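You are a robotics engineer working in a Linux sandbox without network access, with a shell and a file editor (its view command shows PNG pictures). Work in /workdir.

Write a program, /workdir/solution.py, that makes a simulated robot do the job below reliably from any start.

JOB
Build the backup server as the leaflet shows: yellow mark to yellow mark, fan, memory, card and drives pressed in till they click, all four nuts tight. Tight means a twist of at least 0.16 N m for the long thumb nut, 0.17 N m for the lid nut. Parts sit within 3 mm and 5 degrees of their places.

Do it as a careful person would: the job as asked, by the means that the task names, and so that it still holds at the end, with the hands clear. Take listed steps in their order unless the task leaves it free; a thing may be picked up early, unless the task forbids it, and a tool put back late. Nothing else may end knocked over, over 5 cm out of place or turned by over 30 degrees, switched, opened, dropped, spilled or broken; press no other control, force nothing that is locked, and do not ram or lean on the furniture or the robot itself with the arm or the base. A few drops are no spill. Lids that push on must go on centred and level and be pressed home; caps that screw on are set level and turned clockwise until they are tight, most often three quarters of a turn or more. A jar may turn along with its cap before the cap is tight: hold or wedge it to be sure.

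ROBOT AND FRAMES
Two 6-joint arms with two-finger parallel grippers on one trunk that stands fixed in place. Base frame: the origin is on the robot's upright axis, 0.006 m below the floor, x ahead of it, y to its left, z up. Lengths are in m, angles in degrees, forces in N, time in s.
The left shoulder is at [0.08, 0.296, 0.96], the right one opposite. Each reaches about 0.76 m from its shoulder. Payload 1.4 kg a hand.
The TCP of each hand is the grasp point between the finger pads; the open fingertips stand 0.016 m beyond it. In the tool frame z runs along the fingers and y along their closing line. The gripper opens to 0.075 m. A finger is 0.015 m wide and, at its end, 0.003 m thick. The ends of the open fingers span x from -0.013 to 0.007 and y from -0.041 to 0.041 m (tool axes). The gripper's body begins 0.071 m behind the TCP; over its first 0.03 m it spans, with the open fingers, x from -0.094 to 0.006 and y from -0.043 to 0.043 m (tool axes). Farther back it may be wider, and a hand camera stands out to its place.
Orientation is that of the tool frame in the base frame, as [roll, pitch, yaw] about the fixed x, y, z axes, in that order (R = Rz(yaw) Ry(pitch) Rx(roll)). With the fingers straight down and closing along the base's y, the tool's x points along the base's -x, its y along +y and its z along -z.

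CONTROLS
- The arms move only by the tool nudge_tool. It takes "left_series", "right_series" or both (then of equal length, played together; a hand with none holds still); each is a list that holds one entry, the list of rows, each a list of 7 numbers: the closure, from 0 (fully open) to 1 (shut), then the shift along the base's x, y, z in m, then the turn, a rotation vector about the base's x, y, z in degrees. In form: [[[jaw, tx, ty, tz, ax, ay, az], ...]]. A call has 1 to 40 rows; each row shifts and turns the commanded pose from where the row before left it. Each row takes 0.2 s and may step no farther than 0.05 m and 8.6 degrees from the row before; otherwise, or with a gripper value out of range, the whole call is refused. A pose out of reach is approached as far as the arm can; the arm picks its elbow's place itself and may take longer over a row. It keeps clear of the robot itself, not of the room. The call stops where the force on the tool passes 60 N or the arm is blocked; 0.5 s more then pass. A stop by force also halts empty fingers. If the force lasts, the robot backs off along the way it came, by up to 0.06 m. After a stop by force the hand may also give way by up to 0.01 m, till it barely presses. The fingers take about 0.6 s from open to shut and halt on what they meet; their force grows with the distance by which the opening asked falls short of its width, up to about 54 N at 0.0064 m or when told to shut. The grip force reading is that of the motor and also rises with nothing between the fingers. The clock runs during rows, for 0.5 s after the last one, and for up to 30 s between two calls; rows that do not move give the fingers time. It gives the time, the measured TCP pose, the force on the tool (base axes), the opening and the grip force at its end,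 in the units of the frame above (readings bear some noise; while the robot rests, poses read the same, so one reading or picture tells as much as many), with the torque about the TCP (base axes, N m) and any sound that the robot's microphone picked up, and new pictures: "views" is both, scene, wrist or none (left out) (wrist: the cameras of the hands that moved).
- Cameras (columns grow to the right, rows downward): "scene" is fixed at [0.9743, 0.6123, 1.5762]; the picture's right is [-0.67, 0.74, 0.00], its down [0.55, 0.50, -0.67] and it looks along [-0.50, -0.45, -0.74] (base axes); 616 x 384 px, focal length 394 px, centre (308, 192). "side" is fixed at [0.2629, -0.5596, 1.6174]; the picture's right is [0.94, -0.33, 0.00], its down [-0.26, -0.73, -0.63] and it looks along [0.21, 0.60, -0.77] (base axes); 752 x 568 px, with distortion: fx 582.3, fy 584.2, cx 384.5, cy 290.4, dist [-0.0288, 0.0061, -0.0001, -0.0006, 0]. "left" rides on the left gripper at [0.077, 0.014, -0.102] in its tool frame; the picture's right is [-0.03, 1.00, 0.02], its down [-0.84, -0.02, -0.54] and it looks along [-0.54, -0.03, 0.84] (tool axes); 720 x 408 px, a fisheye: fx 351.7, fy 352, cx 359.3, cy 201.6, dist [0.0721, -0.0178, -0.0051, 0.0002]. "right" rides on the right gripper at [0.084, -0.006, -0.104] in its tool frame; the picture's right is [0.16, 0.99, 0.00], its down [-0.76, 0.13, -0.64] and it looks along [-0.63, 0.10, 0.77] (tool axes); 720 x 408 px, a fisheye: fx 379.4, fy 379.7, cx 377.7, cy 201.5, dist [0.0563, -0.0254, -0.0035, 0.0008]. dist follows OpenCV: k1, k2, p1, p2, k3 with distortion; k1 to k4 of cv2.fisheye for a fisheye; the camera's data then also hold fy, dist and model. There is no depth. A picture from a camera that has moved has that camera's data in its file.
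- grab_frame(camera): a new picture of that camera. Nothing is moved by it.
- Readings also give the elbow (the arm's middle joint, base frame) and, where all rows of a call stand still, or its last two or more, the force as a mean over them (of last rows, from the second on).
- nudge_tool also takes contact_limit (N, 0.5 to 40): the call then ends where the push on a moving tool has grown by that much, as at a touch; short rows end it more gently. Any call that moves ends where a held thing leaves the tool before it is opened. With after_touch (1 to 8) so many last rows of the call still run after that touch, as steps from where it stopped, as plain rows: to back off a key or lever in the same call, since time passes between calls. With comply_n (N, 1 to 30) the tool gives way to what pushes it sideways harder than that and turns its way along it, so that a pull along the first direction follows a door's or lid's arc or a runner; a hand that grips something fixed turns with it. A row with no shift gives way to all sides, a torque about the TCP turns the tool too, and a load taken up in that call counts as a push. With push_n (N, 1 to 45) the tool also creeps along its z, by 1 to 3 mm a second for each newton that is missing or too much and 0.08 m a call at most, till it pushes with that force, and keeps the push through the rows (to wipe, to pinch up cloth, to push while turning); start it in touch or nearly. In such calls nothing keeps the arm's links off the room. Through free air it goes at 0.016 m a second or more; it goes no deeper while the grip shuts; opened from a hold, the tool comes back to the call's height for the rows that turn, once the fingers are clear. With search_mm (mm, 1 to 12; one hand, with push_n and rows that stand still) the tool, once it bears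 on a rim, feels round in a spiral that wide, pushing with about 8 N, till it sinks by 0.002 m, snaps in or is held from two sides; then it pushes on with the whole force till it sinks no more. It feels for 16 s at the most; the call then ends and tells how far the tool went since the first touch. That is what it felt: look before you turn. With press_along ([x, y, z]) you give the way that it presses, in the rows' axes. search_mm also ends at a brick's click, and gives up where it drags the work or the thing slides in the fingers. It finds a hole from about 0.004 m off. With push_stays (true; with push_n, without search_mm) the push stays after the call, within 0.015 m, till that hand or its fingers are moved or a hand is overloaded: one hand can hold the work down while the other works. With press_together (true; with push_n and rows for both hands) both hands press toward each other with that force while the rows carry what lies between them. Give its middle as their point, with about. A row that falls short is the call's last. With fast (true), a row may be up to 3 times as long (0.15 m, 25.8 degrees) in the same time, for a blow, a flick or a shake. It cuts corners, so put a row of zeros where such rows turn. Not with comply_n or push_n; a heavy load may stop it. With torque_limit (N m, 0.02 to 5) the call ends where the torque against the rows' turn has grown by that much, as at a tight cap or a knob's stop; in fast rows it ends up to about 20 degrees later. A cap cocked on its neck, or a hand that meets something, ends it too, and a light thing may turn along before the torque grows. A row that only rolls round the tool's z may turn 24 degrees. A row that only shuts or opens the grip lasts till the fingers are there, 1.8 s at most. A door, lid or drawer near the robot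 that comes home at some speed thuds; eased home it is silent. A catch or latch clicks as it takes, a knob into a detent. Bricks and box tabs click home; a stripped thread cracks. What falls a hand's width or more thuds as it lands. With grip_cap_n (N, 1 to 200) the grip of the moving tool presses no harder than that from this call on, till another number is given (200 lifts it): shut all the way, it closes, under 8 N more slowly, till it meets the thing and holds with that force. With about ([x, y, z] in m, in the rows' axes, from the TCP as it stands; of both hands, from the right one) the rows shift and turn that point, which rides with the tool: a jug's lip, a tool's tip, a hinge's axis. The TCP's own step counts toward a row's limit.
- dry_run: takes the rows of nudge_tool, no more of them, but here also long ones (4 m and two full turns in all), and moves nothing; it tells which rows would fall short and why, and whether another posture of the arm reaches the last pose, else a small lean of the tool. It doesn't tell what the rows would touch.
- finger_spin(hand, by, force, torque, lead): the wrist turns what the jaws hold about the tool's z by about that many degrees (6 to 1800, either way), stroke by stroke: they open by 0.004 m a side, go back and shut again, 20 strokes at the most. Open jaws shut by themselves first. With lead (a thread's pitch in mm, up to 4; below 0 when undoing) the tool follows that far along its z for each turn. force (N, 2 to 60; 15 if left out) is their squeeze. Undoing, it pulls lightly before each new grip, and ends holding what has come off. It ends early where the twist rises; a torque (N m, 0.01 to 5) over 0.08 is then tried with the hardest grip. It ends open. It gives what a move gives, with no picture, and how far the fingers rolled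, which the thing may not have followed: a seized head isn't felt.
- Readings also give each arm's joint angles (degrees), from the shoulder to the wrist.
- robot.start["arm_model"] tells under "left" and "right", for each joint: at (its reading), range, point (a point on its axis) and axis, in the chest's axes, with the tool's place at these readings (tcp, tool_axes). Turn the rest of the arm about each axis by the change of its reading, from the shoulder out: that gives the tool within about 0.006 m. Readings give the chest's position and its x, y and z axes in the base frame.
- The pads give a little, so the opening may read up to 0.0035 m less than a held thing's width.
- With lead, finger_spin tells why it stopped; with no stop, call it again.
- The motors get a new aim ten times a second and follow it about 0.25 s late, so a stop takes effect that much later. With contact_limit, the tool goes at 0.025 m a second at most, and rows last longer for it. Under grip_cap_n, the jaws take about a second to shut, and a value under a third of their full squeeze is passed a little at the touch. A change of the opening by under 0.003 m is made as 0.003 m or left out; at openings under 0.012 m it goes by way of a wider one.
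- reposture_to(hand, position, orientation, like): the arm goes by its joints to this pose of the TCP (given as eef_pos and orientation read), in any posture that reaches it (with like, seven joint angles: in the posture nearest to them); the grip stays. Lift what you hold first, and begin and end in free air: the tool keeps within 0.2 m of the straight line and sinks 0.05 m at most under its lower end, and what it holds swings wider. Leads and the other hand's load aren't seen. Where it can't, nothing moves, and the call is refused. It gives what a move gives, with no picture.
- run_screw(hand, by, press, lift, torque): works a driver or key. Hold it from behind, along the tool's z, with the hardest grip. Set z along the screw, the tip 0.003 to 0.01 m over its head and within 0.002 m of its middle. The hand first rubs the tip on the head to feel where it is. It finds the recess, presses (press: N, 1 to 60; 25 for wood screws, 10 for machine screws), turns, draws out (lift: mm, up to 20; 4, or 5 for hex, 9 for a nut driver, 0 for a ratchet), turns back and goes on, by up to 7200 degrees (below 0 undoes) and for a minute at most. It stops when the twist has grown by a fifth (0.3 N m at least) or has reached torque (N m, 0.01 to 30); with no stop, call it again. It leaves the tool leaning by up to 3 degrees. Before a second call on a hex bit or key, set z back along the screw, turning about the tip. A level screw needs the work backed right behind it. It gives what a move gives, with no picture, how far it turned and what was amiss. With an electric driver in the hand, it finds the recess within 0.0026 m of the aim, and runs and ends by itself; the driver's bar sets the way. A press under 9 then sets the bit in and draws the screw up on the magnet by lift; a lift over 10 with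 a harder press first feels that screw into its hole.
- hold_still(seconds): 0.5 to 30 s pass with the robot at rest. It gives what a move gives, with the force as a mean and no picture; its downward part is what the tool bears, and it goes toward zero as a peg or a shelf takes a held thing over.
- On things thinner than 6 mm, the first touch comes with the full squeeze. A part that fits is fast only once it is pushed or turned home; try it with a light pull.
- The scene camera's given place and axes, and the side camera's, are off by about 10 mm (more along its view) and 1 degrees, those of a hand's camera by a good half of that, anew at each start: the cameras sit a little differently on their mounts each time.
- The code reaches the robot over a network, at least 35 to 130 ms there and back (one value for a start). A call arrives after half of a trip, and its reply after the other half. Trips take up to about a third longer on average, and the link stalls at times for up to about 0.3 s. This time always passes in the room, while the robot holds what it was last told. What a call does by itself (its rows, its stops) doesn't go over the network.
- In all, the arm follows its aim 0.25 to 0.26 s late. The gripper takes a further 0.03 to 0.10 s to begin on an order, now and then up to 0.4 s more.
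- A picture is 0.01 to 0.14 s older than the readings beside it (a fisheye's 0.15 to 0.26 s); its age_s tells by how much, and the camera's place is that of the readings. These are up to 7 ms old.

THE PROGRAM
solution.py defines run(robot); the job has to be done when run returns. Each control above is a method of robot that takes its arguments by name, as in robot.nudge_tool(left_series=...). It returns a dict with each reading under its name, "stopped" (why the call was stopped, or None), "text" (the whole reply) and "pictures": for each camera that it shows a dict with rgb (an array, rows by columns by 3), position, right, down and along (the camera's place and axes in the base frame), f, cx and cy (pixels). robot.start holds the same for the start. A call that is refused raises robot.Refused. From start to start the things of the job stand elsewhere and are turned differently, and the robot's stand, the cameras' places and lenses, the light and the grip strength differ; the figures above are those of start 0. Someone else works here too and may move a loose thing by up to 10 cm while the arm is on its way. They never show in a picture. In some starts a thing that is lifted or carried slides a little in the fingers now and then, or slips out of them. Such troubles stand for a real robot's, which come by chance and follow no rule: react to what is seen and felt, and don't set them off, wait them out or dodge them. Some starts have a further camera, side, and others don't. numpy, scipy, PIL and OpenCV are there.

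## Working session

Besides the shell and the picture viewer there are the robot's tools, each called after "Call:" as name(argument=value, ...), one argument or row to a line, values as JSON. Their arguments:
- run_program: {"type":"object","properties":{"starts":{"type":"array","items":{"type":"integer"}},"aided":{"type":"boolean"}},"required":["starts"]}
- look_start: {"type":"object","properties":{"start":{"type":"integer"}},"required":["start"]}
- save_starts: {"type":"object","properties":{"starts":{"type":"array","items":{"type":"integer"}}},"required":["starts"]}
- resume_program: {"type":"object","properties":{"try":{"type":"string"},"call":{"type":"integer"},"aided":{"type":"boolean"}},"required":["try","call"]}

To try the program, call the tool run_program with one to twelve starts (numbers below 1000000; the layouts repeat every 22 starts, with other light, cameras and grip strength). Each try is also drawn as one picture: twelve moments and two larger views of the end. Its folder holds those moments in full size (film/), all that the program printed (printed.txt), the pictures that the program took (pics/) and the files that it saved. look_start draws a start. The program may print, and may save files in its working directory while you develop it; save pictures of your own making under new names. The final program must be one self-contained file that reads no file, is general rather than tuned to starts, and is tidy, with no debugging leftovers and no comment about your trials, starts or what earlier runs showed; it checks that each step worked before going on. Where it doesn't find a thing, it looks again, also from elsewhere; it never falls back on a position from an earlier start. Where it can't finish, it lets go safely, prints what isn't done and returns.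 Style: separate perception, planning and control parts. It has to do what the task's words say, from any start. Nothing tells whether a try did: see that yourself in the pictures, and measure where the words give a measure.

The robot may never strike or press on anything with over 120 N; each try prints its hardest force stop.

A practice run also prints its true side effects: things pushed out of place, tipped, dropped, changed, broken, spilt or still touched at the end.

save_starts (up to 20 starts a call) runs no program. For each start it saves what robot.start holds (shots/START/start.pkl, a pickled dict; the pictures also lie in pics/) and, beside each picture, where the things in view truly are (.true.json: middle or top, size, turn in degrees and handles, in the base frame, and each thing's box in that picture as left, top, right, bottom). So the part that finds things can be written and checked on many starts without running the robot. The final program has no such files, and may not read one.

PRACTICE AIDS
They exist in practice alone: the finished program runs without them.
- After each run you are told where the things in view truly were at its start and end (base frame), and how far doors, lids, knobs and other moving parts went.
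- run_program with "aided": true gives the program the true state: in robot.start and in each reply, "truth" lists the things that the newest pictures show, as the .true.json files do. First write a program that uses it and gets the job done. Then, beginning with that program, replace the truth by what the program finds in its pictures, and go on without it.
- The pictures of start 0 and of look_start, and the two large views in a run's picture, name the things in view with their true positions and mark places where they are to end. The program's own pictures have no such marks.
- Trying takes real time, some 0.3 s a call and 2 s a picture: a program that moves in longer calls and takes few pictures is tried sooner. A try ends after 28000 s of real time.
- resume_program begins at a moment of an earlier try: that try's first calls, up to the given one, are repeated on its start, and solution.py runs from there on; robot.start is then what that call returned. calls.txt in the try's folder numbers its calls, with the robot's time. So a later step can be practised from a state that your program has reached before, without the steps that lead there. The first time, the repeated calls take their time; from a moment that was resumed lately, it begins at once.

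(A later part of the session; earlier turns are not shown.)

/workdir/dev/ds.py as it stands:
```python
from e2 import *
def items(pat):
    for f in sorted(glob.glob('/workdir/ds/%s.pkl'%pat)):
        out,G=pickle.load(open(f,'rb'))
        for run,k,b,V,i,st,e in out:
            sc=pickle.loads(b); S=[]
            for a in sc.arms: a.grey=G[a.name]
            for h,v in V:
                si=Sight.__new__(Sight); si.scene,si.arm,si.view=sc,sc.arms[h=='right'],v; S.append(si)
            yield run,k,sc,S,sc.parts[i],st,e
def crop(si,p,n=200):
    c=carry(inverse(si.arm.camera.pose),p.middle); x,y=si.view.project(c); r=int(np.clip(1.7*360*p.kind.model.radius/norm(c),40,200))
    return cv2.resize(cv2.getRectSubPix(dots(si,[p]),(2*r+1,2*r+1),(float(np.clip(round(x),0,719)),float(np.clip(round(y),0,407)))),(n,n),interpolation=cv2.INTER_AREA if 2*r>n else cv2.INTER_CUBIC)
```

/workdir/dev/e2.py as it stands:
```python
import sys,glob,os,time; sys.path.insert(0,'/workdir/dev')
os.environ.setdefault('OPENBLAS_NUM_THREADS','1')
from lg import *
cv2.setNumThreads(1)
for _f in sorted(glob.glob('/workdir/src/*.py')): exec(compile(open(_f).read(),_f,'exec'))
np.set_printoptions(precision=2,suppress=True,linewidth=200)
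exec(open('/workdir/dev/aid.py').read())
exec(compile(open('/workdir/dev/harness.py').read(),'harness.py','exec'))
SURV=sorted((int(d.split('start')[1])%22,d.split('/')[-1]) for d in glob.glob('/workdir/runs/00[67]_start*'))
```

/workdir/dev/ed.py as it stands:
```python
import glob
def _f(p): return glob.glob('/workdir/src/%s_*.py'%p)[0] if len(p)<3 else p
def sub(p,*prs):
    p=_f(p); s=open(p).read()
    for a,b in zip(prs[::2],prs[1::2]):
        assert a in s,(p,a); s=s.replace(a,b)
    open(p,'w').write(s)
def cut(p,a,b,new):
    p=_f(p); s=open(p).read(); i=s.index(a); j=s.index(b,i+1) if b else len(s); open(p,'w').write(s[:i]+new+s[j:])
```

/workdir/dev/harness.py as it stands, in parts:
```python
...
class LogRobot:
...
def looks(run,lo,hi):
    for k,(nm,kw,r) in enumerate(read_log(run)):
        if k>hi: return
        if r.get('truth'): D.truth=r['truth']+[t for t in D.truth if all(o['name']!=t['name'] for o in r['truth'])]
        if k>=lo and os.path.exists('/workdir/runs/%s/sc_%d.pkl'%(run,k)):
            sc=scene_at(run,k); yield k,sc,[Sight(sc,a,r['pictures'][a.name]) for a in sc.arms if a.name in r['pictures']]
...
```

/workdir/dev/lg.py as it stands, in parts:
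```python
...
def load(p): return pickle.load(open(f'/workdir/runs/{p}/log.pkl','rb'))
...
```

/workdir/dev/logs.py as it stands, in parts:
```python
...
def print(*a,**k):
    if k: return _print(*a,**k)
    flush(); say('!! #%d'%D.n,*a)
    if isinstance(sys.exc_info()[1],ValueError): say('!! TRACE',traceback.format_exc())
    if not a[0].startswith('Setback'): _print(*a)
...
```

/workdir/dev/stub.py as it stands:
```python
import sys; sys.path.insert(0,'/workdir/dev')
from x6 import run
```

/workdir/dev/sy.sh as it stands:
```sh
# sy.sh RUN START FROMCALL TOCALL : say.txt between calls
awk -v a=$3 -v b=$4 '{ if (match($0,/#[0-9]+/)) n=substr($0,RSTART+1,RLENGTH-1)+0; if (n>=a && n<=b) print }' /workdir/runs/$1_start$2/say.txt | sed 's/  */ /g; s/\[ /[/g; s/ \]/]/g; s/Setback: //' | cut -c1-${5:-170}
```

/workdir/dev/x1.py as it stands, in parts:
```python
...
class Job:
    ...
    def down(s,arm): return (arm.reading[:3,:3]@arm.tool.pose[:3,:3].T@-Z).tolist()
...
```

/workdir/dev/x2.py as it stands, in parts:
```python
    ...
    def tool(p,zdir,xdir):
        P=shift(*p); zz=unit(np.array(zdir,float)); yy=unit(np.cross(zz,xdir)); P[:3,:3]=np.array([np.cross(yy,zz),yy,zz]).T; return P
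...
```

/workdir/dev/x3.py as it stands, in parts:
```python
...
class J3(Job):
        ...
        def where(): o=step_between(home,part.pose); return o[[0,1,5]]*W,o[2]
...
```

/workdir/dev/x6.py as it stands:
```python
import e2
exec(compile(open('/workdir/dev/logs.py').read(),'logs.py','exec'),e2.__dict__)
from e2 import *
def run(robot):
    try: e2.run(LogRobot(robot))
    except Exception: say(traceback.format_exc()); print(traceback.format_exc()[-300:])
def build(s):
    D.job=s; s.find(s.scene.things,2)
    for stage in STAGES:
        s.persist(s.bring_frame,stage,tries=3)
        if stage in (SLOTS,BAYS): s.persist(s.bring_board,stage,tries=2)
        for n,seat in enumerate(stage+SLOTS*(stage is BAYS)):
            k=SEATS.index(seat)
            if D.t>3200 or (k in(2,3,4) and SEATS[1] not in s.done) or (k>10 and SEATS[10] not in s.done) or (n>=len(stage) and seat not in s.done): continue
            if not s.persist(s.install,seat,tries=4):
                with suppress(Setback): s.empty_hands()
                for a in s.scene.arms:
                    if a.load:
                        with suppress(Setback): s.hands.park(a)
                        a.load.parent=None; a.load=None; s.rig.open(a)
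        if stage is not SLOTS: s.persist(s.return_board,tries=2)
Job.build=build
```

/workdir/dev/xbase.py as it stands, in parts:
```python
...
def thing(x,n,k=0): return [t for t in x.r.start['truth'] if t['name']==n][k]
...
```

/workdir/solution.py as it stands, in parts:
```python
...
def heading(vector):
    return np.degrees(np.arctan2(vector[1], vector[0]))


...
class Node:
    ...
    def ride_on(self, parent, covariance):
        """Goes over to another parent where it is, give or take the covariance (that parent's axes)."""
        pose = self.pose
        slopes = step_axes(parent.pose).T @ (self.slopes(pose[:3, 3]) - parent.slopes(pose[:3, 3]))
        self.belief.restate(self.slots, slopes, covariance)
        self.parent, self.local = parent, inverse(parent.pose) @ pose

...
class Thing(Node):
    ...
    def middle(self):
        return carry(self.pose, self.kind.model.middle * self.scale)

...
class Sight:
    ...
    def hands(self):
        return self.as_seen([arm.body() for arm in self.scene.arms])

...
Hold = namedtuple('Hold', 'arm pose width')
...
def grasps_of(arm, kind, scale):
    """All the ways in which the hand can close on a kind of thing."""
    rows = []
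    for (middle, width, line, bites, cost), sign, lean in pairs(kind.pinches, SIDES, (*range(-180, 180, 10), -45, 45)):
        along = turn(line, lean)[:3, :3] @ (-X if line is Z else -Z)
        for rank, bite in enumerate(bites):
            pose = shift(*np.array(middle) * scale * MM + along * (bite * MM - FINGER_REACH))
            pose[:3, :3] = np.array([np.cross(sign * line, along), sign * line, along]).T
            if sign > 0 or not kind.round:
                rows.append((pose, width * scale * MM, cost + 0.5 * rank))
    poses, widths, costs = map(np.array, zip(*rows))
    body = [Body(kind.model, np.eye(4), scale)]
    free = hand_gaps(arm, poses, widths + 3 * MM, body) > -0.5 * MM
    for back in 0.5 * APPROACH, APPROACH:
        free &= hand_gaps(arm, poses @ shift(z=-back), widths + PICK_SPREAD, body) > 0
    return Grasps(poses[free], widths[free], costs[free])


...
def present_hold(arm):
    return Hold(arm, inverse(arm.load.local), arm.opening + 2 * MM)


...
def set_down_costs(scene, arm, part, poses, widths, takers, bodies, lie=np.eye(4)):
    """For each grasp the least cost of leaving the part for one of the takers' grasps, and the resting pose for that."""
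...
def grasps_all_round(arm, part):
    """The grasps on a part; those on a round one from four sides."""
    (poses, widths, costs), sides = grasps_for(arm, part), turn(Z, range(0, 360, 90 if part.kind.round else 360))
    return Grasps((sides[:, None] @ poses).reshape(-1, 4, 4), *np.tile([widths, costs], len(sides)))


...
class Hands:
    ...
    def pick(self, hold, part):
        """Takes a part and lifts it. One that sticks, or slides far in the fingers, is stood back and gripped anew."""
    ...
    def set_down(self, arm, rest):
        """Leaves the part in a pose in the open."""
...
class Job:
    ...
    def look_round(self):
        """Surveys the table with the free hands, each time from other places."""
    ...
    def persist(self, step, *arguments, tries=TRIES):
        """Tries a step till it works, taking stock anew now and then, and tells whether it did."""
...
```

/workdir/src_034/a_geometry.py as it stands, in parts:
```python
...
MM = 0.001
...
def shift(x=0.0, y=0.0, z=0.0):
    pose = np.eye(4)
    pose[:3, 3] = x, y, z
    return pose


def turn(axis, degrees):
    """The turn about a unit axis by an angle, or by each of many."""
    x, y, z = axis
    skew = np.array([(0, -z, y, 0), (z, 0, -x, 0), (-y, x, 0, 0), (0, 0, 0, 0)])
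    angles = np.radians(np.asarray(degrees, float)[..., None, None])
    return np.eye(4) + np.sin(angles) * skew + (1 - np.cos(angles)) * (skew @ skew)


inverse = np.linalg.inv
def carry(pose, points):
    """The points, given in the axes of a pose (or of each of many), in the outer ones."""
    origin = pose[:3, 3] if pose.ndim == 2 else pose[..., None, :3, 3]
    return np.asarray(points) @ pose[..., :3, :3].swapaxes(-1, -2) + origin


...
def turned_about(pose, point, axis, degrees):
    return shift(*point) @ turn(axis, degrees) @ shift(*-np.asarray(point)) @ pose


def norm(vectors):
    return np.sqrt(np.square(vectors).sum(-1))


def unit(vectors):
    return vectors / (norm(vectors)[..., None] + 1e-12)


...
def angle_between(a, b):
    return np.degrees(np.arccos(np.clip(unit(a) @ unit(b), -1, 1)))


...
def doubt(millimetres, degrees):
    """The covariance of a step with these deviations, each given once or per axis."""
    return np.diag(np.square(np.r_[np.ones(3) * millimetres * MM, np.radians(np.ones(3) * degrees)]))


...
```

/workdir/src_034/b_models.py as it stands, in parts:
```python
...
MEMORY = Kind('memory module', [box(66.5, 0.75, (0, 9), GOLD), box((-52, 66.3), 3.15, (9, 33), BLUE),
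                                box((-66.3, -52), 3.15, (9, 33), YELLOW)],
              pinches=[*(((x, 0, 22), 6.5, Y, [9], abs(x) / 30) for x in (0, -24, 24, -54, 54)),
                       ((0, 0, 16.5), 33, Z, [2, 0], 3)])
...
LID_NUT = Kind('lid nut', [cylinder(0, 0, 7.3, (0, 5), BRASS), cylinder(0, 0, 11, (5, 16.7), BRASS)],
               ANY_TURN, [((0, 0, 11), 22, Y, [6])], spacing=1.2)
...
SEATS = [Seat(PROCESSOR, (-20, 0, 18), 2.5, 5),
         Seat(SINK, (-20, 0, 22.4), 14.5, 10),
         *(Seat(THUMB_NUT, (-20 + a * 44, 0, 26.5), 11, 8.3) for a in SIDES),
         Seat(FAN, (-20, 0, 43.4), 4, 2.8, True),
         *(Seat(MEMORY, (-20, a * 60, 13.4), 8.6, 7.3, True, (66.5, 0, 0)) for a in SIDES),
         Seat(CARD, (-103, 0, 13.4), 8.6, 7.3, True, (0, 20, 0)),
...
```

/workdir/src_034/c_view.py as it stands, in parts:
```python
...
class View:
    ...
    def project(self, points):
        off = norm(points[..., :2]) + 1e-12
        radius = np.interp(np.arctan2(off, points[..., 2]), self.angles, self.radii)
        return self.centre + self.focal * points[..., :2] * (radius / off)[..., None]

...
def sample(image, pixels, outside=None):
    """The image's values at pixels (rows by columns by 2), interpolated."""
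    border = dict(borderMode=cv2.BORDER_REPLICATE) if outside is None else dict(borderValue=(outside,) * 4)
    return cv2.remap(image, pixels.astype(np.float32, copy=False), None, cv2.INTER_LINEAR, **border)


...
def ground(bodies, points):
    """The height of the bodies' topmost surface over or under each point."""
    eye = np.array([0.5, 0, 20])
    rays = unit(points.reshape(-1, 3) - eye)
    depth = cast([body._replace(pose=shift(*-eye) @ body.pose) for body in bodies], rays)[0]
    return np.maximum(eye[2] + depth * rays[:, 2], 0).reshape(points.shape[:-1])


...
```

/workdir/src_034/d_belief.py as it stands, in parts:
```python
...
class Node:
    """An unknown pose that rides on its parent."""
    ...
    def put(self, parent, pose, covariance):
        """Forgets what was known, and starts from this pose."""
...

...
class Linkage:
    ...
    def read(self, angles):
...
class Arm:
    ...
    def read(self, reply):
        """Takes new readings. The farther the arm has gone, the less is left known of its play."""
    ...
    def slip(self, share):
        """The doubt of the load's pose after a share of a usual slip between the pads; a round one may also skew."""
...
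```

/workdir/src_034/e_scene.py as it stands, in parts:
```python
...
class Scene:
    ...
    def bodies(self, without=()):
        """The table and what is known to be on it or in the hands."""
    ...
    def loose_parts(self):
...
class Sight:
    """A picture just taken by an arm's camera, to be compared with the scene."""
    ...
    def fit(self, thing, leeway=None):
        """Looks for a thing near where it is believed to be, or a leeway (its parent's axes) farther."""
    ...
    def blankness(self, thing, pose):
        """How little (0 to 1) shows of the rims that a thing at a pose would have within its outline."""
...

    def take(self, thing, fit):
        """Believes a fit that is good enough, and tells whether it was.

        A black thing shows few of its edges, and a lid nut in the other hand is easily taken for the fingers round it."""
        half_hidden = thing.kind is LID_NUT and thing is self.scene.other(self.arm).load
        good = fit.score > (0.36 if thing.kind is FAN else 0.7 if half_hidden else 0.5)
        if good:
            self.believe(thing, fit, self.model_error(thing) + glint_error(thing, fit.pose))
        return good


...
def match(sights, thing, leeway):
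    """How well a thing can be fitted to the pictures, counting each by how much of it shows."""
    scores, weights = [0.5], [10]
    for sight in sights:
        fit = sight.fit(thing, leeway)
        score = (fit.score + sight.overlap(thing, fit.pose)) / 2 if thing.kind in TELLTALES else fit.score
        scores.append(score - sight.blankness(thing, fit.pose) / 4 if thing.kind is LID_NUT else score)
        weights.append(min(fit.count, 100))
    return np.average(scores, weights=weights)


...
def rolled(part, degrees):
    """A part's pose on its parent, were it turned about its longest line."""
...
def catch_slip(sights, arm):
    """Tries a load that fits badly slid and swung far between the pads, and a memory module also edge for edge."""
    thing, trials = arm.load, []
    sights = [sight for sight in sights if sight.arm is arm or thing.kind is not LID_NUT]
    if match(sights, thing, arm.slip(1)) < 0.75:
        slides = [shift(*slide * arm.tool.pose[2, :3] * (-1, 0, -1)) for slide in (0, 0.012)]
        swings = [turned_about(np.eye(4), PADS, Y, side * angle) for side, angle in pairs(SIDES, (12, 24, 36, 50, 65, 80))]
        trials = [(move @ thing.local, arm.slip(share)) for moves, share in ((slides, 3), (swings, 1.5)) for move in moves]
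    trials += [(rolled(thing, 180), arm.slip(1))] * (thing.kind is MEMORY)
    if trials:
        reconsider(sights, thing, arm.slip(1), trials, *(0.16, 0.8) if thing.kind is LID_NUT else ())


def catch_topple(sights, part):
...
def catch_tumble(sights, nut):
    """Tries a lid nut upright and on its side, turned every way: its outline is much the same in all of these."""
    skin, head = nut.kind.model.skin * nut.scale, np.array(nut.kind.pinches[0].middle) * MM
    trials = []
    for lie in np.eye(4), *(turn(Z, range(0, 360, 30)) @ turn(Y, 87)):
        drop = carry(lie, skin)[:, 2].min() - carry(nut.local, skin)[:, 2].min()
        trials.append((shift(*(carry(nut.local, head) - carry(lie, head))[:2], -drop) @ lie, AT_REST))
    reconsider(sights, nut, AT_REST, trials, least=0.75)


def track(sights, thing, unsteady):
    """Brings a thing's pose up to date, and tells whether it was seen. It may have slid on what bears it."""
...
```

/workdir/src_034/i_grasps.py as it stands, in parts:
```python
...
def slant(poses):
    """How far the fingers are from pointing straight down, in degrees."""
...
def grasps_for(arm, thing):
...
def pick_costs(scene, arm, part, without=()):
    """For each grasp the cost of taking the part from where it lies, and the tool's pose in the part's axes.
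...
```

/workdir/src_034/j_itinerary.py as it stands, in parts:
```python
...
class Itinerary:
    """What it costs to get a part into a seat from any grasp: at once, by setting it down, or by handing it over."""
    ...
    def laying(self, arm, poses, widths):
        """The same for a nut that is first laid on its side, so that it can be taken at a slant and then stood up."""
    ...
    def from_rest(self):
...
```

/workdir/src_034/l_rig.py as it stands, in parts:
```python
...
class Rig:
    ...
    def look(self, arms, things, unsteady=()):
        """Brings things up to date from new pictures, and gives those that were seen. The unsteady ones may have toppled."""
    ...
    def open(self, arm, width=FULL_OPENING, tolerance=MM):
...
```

```bash
cd /workdir/dev; grep -n "^OPPONENT" ../src/*.py; grep -n "def looks" *.py | head -2; cat > /tmp/e.py <<'E'
from ed import *
sub('e', '''    def take(self, thing, fit):''', '''    def hole_evidence(self, pose):
        """How much a dark spot where its hole would show speaks for a nut's pose, or the lack of one against it."""
        if unit(pose[:3, 3]) @ pose[:3, 2] < 0.4:
            return 0.0
        places, circle = np.mgrid[-2.5:3:0.5, -2.5:3:0.5, :1].reshape(3, -1).T, turn(Z, range(0, 360, 30))[:, :3, 0]
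        pixels = (self.view.project(carry(pose, (places[:, None] + radius * circle) * MM)) for radius in (0.8, 3.8))
        spot, rim = (sample(self.view.image, own)[..., 0] for own in pixels)
        return np.clip(2 * np.max(0.88 - (spot.mean(1) + 2) / (rim.min(1) + 2)), -0.2, 0.3)

    def take(self, thing, fit):''',
"""        scores.append(score - sight.blankness(thing, fit.pose) / 4 if thing.kind is LID_NUT else score)
""", """        if thing.kind is LID_NUT:
            score += sight.hole_evidence(fit.pose) - sight.blankness(thing, fit.pose) / 4
        scores.append(score)
""", "Tries a lid nut upright and on its side, turned every way", "Tries a lid nut on either end and on its side, turned every way",
"for lie in np.eye(4), *(turn(Z", "for lie in np.eye(4), turn(Y, 180), *(turn(Z",
"""    trials += [(rolled(thing, 180), arm.slip(1))] * (thing.kind is MEMORY)
""", """    trials += [(rolled(thing, 180), arm.slip(1))] * (thing.kind is MEMORY)
    if thing.kind is LID_NUT:
        head = carry(thing.local, np.array(LID_NUT.pinches[0].middle) * MM)
        trials += [(turned_about(thing.local, head, Y, angle), arm.slip(1.5)) for angle in (155, 180, 205)]
""", "and a memory module also edge for edge.", "and a memory module or lid nut also upside down.")
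E
PYTHONPATH=. python /tmp/e.py; cat > tt.py <<'E'
from ds import *
import json,time
np.set_printoptions(precision=2,suppress=True)
k,sc0,S=next(iter(looks('031_start210',1314,1314))); b=pickle.dumps(sc0)
for n,inhand in ((1042,0),(1046,0),(1054,1),(1061,1),(1073,0),(1094,0),(1098,0),(1107,1),(1114,1),(1276,1),(1287,0),(1293,0)):
    sc=pickle.loads(b); a=sc.arms[0]; p=a.load
    pic=json.load(open('/workdir/runs/034_start232/pics/%d_left.json'%n)); pic['rgb']=cv2.imread('/workdir/runs/034_start232/pics/%d_left.png'%n)[...,::-1].copy()
    si=Sight(sc,a,pic); cam=np.array([pic['right'],pic['down'],pic['along']])
    u,v,w={1042:(134,93,57),1046:(140,145,67),1054:(138,148,68),1061:(138,148,68),1073:(131,100,56),1094:(121,86,57),1098:(140,147,65),1107:(141,150,68),1114:(141,150,68),1276:(141,150,68),1287:(129,91,55),1293:(141,139,67)}[n]
    xy=(np.array([250+u/1.2,70+v/1.2])-si.view.centre)/si.view.focal; c=unit(np.r_[xy,1])*0.022*385/(w/1.2)
    pose=np.eye(4); pose[:3,:3]=cam; pose[:3,3]=c-cam[:,2]*0.011
    if not inhand:
        a.load=None; a.opening=0.04
        for t in sc.things: t.parent=None
        base=Node(sc.belief,None,a.camera.pose@pose,doubt(0,0)); p.put(base,a.camera.pose@pose,doubt(2,3))
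    else: p.put(a.tool,a.camera.pose@pose,doubt(2,5))
    seen=track([si],p,not inhand); q=inverse(a.camera.pose)@p.pose
    print(n,inhand,seen,'up %.2f'%(q[:3,2]@cam[:,2]),'hole %.2f'%si.hole_evidence(q),end=' | ')
E
python tt.py 2>&1 | tail -5
```

```text
../src/c_view.py:8:OPPONENT = np.array([(0.577, 0.577, 0.577), (1.4, -1.4, 0), (0.8, 0.8, -1.6)], np.float32)
harness.py:66:def looks(run,lo,hi):
1042 0 True up -1.00 hole 0.30 | 1046 0 True up -1.00 hole 0.30 | 1054 1 True up -1.00 hole 0.30 | 1061 1 True up -0.99 hole 0.30 | 1073 0 True up -0.99 hole 0.30 | 1094 0 False up 1.00 hole 0.00 | 1098 0 False up 1.00 hole 0.00 | 1107 1 True up -1.00 hole 0.30 | 1114 1 True up -1.00 hole 0.30 | 1276 1 True up -0.93 hole 0.30 | 1287 0 False up 1.00 hole 0.00 | 1293 0 True up 1.00 hole 0.00 | 
```

```bash
cd /workdir/dev; sed -i 's/^    else: p.put(a.tool/        if n>1050: sc.lid_board.put(base,a.camera.pose@pose@shift(z=-0.008),doubt(0,0))\n    else: p.put(a.tool/' tt.py; cp tt.py hole1.py; cat > tu.py <<'E'
from ds import *
import re,collections
for s in sys.argv[1:]:
    txt=open('/workdir/runs/031_start%s/say.txt'%s).read(); txt=txt[txt.index('* STEP 11'):]
    ks=[int(k) for k in re.findall(r'#(\d+) look[^\n]*nut',txt)][:26]; out=[]
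    for k in ks:
        for _,sc,S in looks('031_start'+s,k,k):
            P=[a.load for a in sc.arms if a.load] or [min((p for p in sc.parts if p.found and p.kind is LID_NUT),key=lambda p:norm(p.middle-S[0].arm.tool.pose[:3,3]))]
            p=P[0]; z=p.pose[:3,2].copy(); ok=track(S,p,p in sc.loose_parts()); ang=angle_between(z,p.pose[:3,2])
            if ang>25 or not ok: out.append((k,ok,round(ang)))
    print(s,len(ks),out,flush=True)
E
(timeout 500 python tu.py 202 203 204 205 206 > /tmp/a.txt 2>&1 &) ; python hole1.py 2>&1 | tail -3; timeout 500 python tu.py 207 208 209 210 211 212 2>&1 | tail; cat /tmp/a.txt; cat > tv.py <<'E'
from x6 import *
import builtins,time; print=builtins.print
for place in (0.495,0.23),(0.304,0.559),(0.42,0.42),(0.40,-0.35),(0.58,0.35),(0.33,0.28):
    j,D.truth=pickle.load(open('/workdir/runs/031_start210/ck_p11_1298.pkl','rb')); sc=j.scene
    p,=[q for q in sc.loose_parts() if q.kind is LID_NUT]
    z=ground(sc.bodies(without=[p]),np.array([[*place,0]]))[0]
    p.put(sc.table,shift(*place,z+0.0167*sc.scale)@turn(Y,180),doubt(1,1))
    t=time.time(); m=Itinerary(sc,p,SEATS[11]).from_rest(); print(place,round(m.cost,1),m.action, m.action and round(slant(p.pose@m.hold.pose)),round(time.time()-t))
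E
python tv.py 2>&1 | tail -7
```

```text
1042 0 True up -1.00 hole 0.30 | 1046 0 True up -1.00 hole 0.30 | 1054 1 True up -1.00 hole 0.30 | 1061 1 True up -0.99 hole 0.30 | 1073 0 True up 1.00 hole 0.00 | 1094 0 True up -1.00 hole 0.30 | 1098 0 True up -1.00 hole 0.30 | 1107 1 True up -1.00 hole 0.30 | 1114 1 True up -1.00 hole 0.30 | 1276 1 True up -0.93 hole 0.30 | 1287 0 True up -1.00 hole 0.30 | 1293 0 True up -1.00 hole 0.30 | 207 22 []
208 26 []
209 23 []
210 26 [(1173, False, 0), (1184, False, 0), (1193, False, 0)]
211 22 []
212 13 [(1187, False, 0)]
202 25 []
203 26 []
204 21 []
205 23 []
206 23 []
(0.495, 0.23) inf None None 1
(0.304, 0.559) inf None None 1
(0.42, 0.42) inf None None 1
(0.4, -0.35) inf None None 1
(0.58, 0.35) inf None None 1
(0.33, 0.28) inf None None 1
```

```bash
cd /workdir/dev; sed -i 's/SEATS\[11\]/SEATS[12]/' tv.py; python tv.py 2>&1 | tail -7; sh sy.sh 031 210 1170 1195 140 | head -14
```

```text
(0.495, 0.23) inf None None 1
(0.304, 0.559) inf None None 1
(0.42, 0.42) inf None None 1
(0.4, -0.35) inf None None 1
(0.58, 0.35) inf None None 1
(0.33, 0.28) inf None None 1
 #1170 look r:frame 0.69/132 d0.8 l:lid 0.99/188 d2.4 r:lid 0.98/374 d1.4
* => lid est 1.0 -1.4 0.3 true None click False lean 0.0
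== checkpoint p10 call 1170 t 2135.1 cpu 352
 step return_board 
== checkpoint preturn_board call 1170 t 2135.1 cpu 352
 step bring_frame 
== checkpoint pbring_frame call 1170 t 2135.1 cpu 352
* STEP 11 lid nut
* pick #1170 nut r(lean 0 off 0 wedge 0) slant 1
 #1173 look r:board 0.85/132 d10.1 r:nut 0.87/98 d1.2 MISS frame
 #1177 look r:nut 0.73/98 d1.9
 miss [0.3 0.3 -0.6 -0. -0.1 0.1]
 width 20.8/22.0 46.6
 lift 0 32
```

```bash
cd /workdir/dev; sed -n '/^def set_down_costs/,/^def meeting_poses/p' ../src/j_itinerary.py | grep -v '^$'; cat >> tv.py <<'E'
p.put(sc.table,shift(0.42,0.42,ground(sc.bodies(without=[p]),np.array([[0.42,0.42,0]]))[0]+0.0167*sc.scale)@turn(Y,180),doubt(1,1))
a=sc.arms[0]; g=grasps_for(a,p); c,po=pick_costs(sc,a,p); it=Itinerary(sc,p,SEATS[12])
print(it.least,[(round(s),round(x,1) if x<99 else '-',round(y,1) if y<99 else '-') for s,x,y in zip(slant(g.poses).tolist(),c.tolist(),it.laying(a,g.poses,g.widths)[0].tolist()) if s>95])
E
sed -i 's/^for place in .*/for place in [(0.495,0.23)]:/' tv.py; python tv.py 2>&1 | tail -1
```

```text
def set_down_costs(scene, arm, part, poses, widths, takers, bodies, lie=np.eye(4)):
    """For each grasp the least cost of leaving the part for one of the takers' grasps, and the resting pose for that."""
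    rests, costs = resting_poses(scene, part, arm, takers, bodies, lie)
    taking = []
    for taker, (grasps, spans, onward) in takers.items():
        onward = onward + np.square(slant(lie @ grasps) / 60)
        best = np.argsort(onward)[:16]
        taking.append(onward[best] + holding_costs(taker, rests[:, None] @ grasps[best], opening_for(spans[best]), bodies, 0.035))
    costs = scene.varied(costs + np.hstack(taking).min(1))
    rests, costs = (array[costs <= costs.min() + 12] for array in (rests, costs))
    costs = costs[:, None] + holding_costs(arm, rests[:, None] @ poses, widths + PICK_SPREAD, bodies, 0.025, MM)
    return costs.min(0) + np.square(slant(lie @ poses) / 40), rests[costs.argmin(0)]
def grasps_all_round(arm, part):
    """The grasps on a part; those on a round one from four sides."""
    (poses, widths, costs), sides = grasps_for(arm, part), turn(Z, range(0, 360, 90 if part.kind.round else 360))
    return Grasps((sides[:, None] @ poses).reshape(-1, 4, 4), *np.tile([widths, costs], len(sides)))
@lru_cache(maxsize=None)
def room_round(arm):
    """The gap to the half-open hand, at each point of a grid in the tool's axes."""
    room = np.ones(AROUND_HAND.shape[:3], np.float32)
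    for sphere in hand_spheres(arm, 24).astype(np.float32):
        room = np.minimum(room, norm(AROUND_HAND - sphere[:3]) - 1.35 * sphere[3])
    return room
def meeting_poses(scene):
0.25550892580076767 [(180, '-', '-'), (170, '-', '-'), (160, '-', '-'), (150, '-', '-'), (140, '-', 24.8), (130, '-', 19.2), (120, '-', 18.6), (110, '-', 17.9), (100, '-', 17.5), (100, '-', 17.2), (110, '-', 17.4), (120, '-', 17.7), (130, '-', 19.4), (140, '-', '-'), (150, '-', '-'), (160, '-', '-'), (170, '-', '-')]
```

```bash
cd /workdir/dev; cat > /tmp/e.py <<'E'
from ed import *
sub('i', """            pose[:3, :3] = np.array([np.cross(sign * line, along), sign * line, along]).T
""", """            pose[:3, :3] = np.array([np.cross(sign * line, along), sign * line, along]).T
            pose[2, 3] -= (kind is LID_NUT) * max(along[2], 0) * bite * MM
""", "All the ways in which the hand can close on a kind of thing.", "All the ways in which the hand can close on a kind of thing. A lid nut may lie on its top, so the tips stop short of that.")
E
PYTHONPATH=. python /tmp/e.py; cat > x8.py <<'E'
from x6 import *
def run(robot):
    j,D.truth=pickle.load(open('/workdir/runs/031_start210/ck_survey_170.pkl','rb'))
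    D.job=j; j.rig.robot=LogRobot(robot); sc=j.scene
    try:
        j.persist(j.install,SEATS[0],tries=4)
        sc.variety=0; a=sc.arms[0]
        p=max((q for q in sc.loose_parts() if q.kind is LID_NUT),key=lambda q:q.middle[1])
        for k in range(3):
            g=grasps_for(a,p); c,po=pick_costs(sc,a,p); c2=np.where(abs(slant(g.poses)-135)<6,c,np.inf)
            say('* flip',k,c2.min(),p.pose[2,2])
            if np.isfinite(c2.min()):
                i=c2.argmin(); j.hands.pick(Hold(a,po[i],g.widths[i]),p); lie=shift(z=0.0167*sc.scale)@turn(Y,180); sp=np.eye(4)
            else:
                i=(c+abs(slant(g.poses)-60)/20).argmin(); j.hands.pick(Hold(a,po[i],g.widths[i]),p); lie=shift(-0.008,0,0.011)@turn(Y,90); sp=turn(Z,-heading(present_hold(a).pose[:3,2]))
            h=present_hold(a); t=grasps_all_round(a,p); t=t._replace(costs=np.where(abs(slant(t.poses)-135)<6,0,np.inf))
            cost,rest=set_down_costs(sc,a,p,(sp@h.pose)[None],np.array([h.width]),{a:t},sc.bodies(without=[p]),shift(z=0.002)@lie)
            say('* down',cost); j.hands.set_down(a,shift(z=-0.002)@rest[0]@sp)
            if p.pose[2,2]<-0.8: break
        p.parent=None
        j.look_round(); say('* after survey',p.found and p.pose[2,2])
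        for q in sc.loose_parts():
            if q.kind is LID_NUT and q is not p: q.ride_on(sc.lid_board,doubt(0,0))
        j.persist(j.place,SEATS[12],tries=4)
    except Exception: say(traceback.format_exc()); print(traceback.format_exc()[-300:])
E
cd ..; sed 's/x6/x8/' dev/stub.py > solution.py
```

```text
(no output)
```

Call:
resume_program(
  try="031_start210",
  call=170,
  aided=true,
)

```text
start 210: the program ran to its end; ended at 761 s after 164 calls; force stops 0; side effects: sv top0 is still touched; picture: runs/035_start210/film.png
truly, at the start (base frame, m): server frame middle [0.427, 0.16, 0.792], turned 169.0 degrees; processor middle [0.317, -0.071, 0.755], turned 160.0 degrees; heat sink middle [0.302, -0.233, 0.757], turned 69.0 degrees; server lid middle [0.482, 0.429, 0.76], turned 164.0 degrees; long thumb nut middle [0.404, -0.216, 0.766], turned -107.0 degrees; long thumb nut middle [0.479, -0.204, 0.766], turned -121.0 degrees; processor fan middle [0.406, -0.255, 0.752], turned 156.0 degrees; memory module middle [0.389, -0.108, 0.761], turned -80.0 degrees; memory module middle [0.429, -0.102, 0.761], turned -80.0 degrees; network card middle [0.469, -0.094, 0.772], turned -170.0 degrees; backup drive middle [0.511, -0.088, 0.78], turned 10.0 degrees; backup drive middle [0.553, -0.08, 0.78], turned 10.0 degrees; lid nut middle [0.304, 0.557, 0.747], turned 70.0 degrees; lid nut middle [0.264, 0.159, 0.745], turned 80.0 degrees; server parts board middle [0.436, -0.136, 0.75], turned -80.0 degrees; lid board middle [0.459, 0.436, 0.741], turned -106.0 degrees
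truly, at the end (base frame, m): server frame middle [0.402, 0.093, 0.792], turned -173.0 degrees; processor middle [0.422, 0.096, 0.757], turned -173.0 degrees; heat sink middle [0.302, -0.233, 0.757], turned 69.0 degrees; server lid middle [0.482, 0.429, 0.76], turned 164.0 degrees; long thumb nut middle [0.404, -0.216, 0.766], turned -107.0 degrees; long thumb nut middle [0.479, -0.205, 0.766], turned -121.0 degrees; processor fan middle [0.406, -0.256, 0.752], turned 156.0 degrees; memory module middle [0.389, -0.109, 0.761], turned -80.0 degrees; memory module middle [0.428, -0.102, 0.761], turned -80.0 degrees; network card middle [0.47, -0.094, 0.772], turned -170.0 degrees; backup drive middle [0.511, -0.088, 0.78], turned 10.0 degrees; backup drive middle [0.553, -0.081, 0.78], turned 10.0 degrees; lid nut middle [0.393, 0.264, 0.777], turned -176.0 degrees; lid nut middle [0.313, -0.122, 0.753], turned 48.0 degrees; lid board middle [0.459, 0.436, 0.741], turned -106.0 degrees; server leaflet middle [0.784, 0.184, 0.869], turned -100.0 degrees
^^^^^^^^^^^^^^^^^^^^^^^^^^
  File "/workdir/src/l_rig.py", line 131, in travel
    stops = route(self.scene, arm, goal, opening or 0.0)
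  File "/workdir/src/h_paths.py", line 163, in route
    raise Setback(f'the {arm.name} arm cannot reach that far')
sol.Setback: the left arm cannot reach that far
```

```bash
cd /workdir; cp old/solution_034.py solution.py; grep -E '^(\*|!!| in hand| width)' runs/035_start210/say.txt | sed 's/  */ /g' | cut -c1-130 | head -50
```

```text
* STEP 0 processor
!! #0 Setback: no processor was within reach.
* survey #18 scale 0.997 proce:None
!! #18 Setback: no processor was within reach.
* survey #36 scale 0.997 proce:None
* survey #54 scale 0.996
* pick #54 proce l(lean 20 off 2 wedge -6) slant 17
* => proce est 0.3 0.9 0.8 true None click False lean 0.0
* => proce est 0.3 -0.4 0.8 true None click False lean 0.0
* flip 0 inf 0.062425686549209825
* pick #126 nut l(lean 60 off 5 wedge 0) slant 26
* down [5.46]
* set down #148 [0.39 0.27 0.75] off [1. 4. 1.] (4, 91, 85)
* flip 1 2.3453281378023765 -0.024814771921975877
* pick #148 nut l(lean 130 off 5 wedge 0) slant 39
* down [inf]
!! #164 ^^^^^^^^^^^^^^^^^^^^^^^^^^
```

```bash
cd /workdir && cmp solution.py old/solution_034.py && echo "solution.py == validated 034" && python -c "import ast;ast.parse(open('solution.py').read());print('parses')" && python dev/lint.py; wc -l solution.py; grep -nE "open\(|np\.load|pickle|imread|imwrite|truth|\.save\(" solution.py | head; ls -d runs/03[4-9]* 2>/dev/null | head -20; ls | head -30
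```

```text
solution.py == validated 034
parses
3551 lines; longest 130 ; >130: 0 >120: 77
unused ['run']
undefined []
handing_over {'widths'}
['    def open(self, arm, width=FULL_OPENING, tolerance=MM):', "                print(f'Setback: {setback}.')", '        print(f\'Not done: {", ".join(undone)}.\' if undone else \'The server is built.\')']
3550 solution.py
2508:    def open(self, arm, width=FULL_OPENING, tolerance=MM):
2518:            self.open(arm, arm.opening + 3.2 * MM)
2563:            self.open(arm, opening, 4 * MM)
2695:            self.rig.open(arm, hold.width + PICK_SPREAD)
2810:        self.rig.open(arm, arm.opening + spread + 2 * MM)
2839:                rig.open(arm, width + 2 * PICK_SPREAD)
2890:        rig.open(arm, 0.04)
3169:        self.rig.open(self.arm, self.hold.width + PICK_SPREAD)
3266:            self.rig.open(arm)
3439:        self.rig.open(hold.arm)
runs/034_start225
runs/034_start226
runs/034_start227
runs/034_start228
runs/034_start229
runs/034_start230
runs/034_start231
runs/034_start232
runs/034_start233
runs/034_start234
runs/035_start210
bench
dev
ds
old
pics
runs
shots
solution.py
src
src_016
src_017
src_018
src_019
src_019b
src_020
src_021
src_022
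src_024
src_028
src_031
src_033
src_034
start0
surv
tools
v
```

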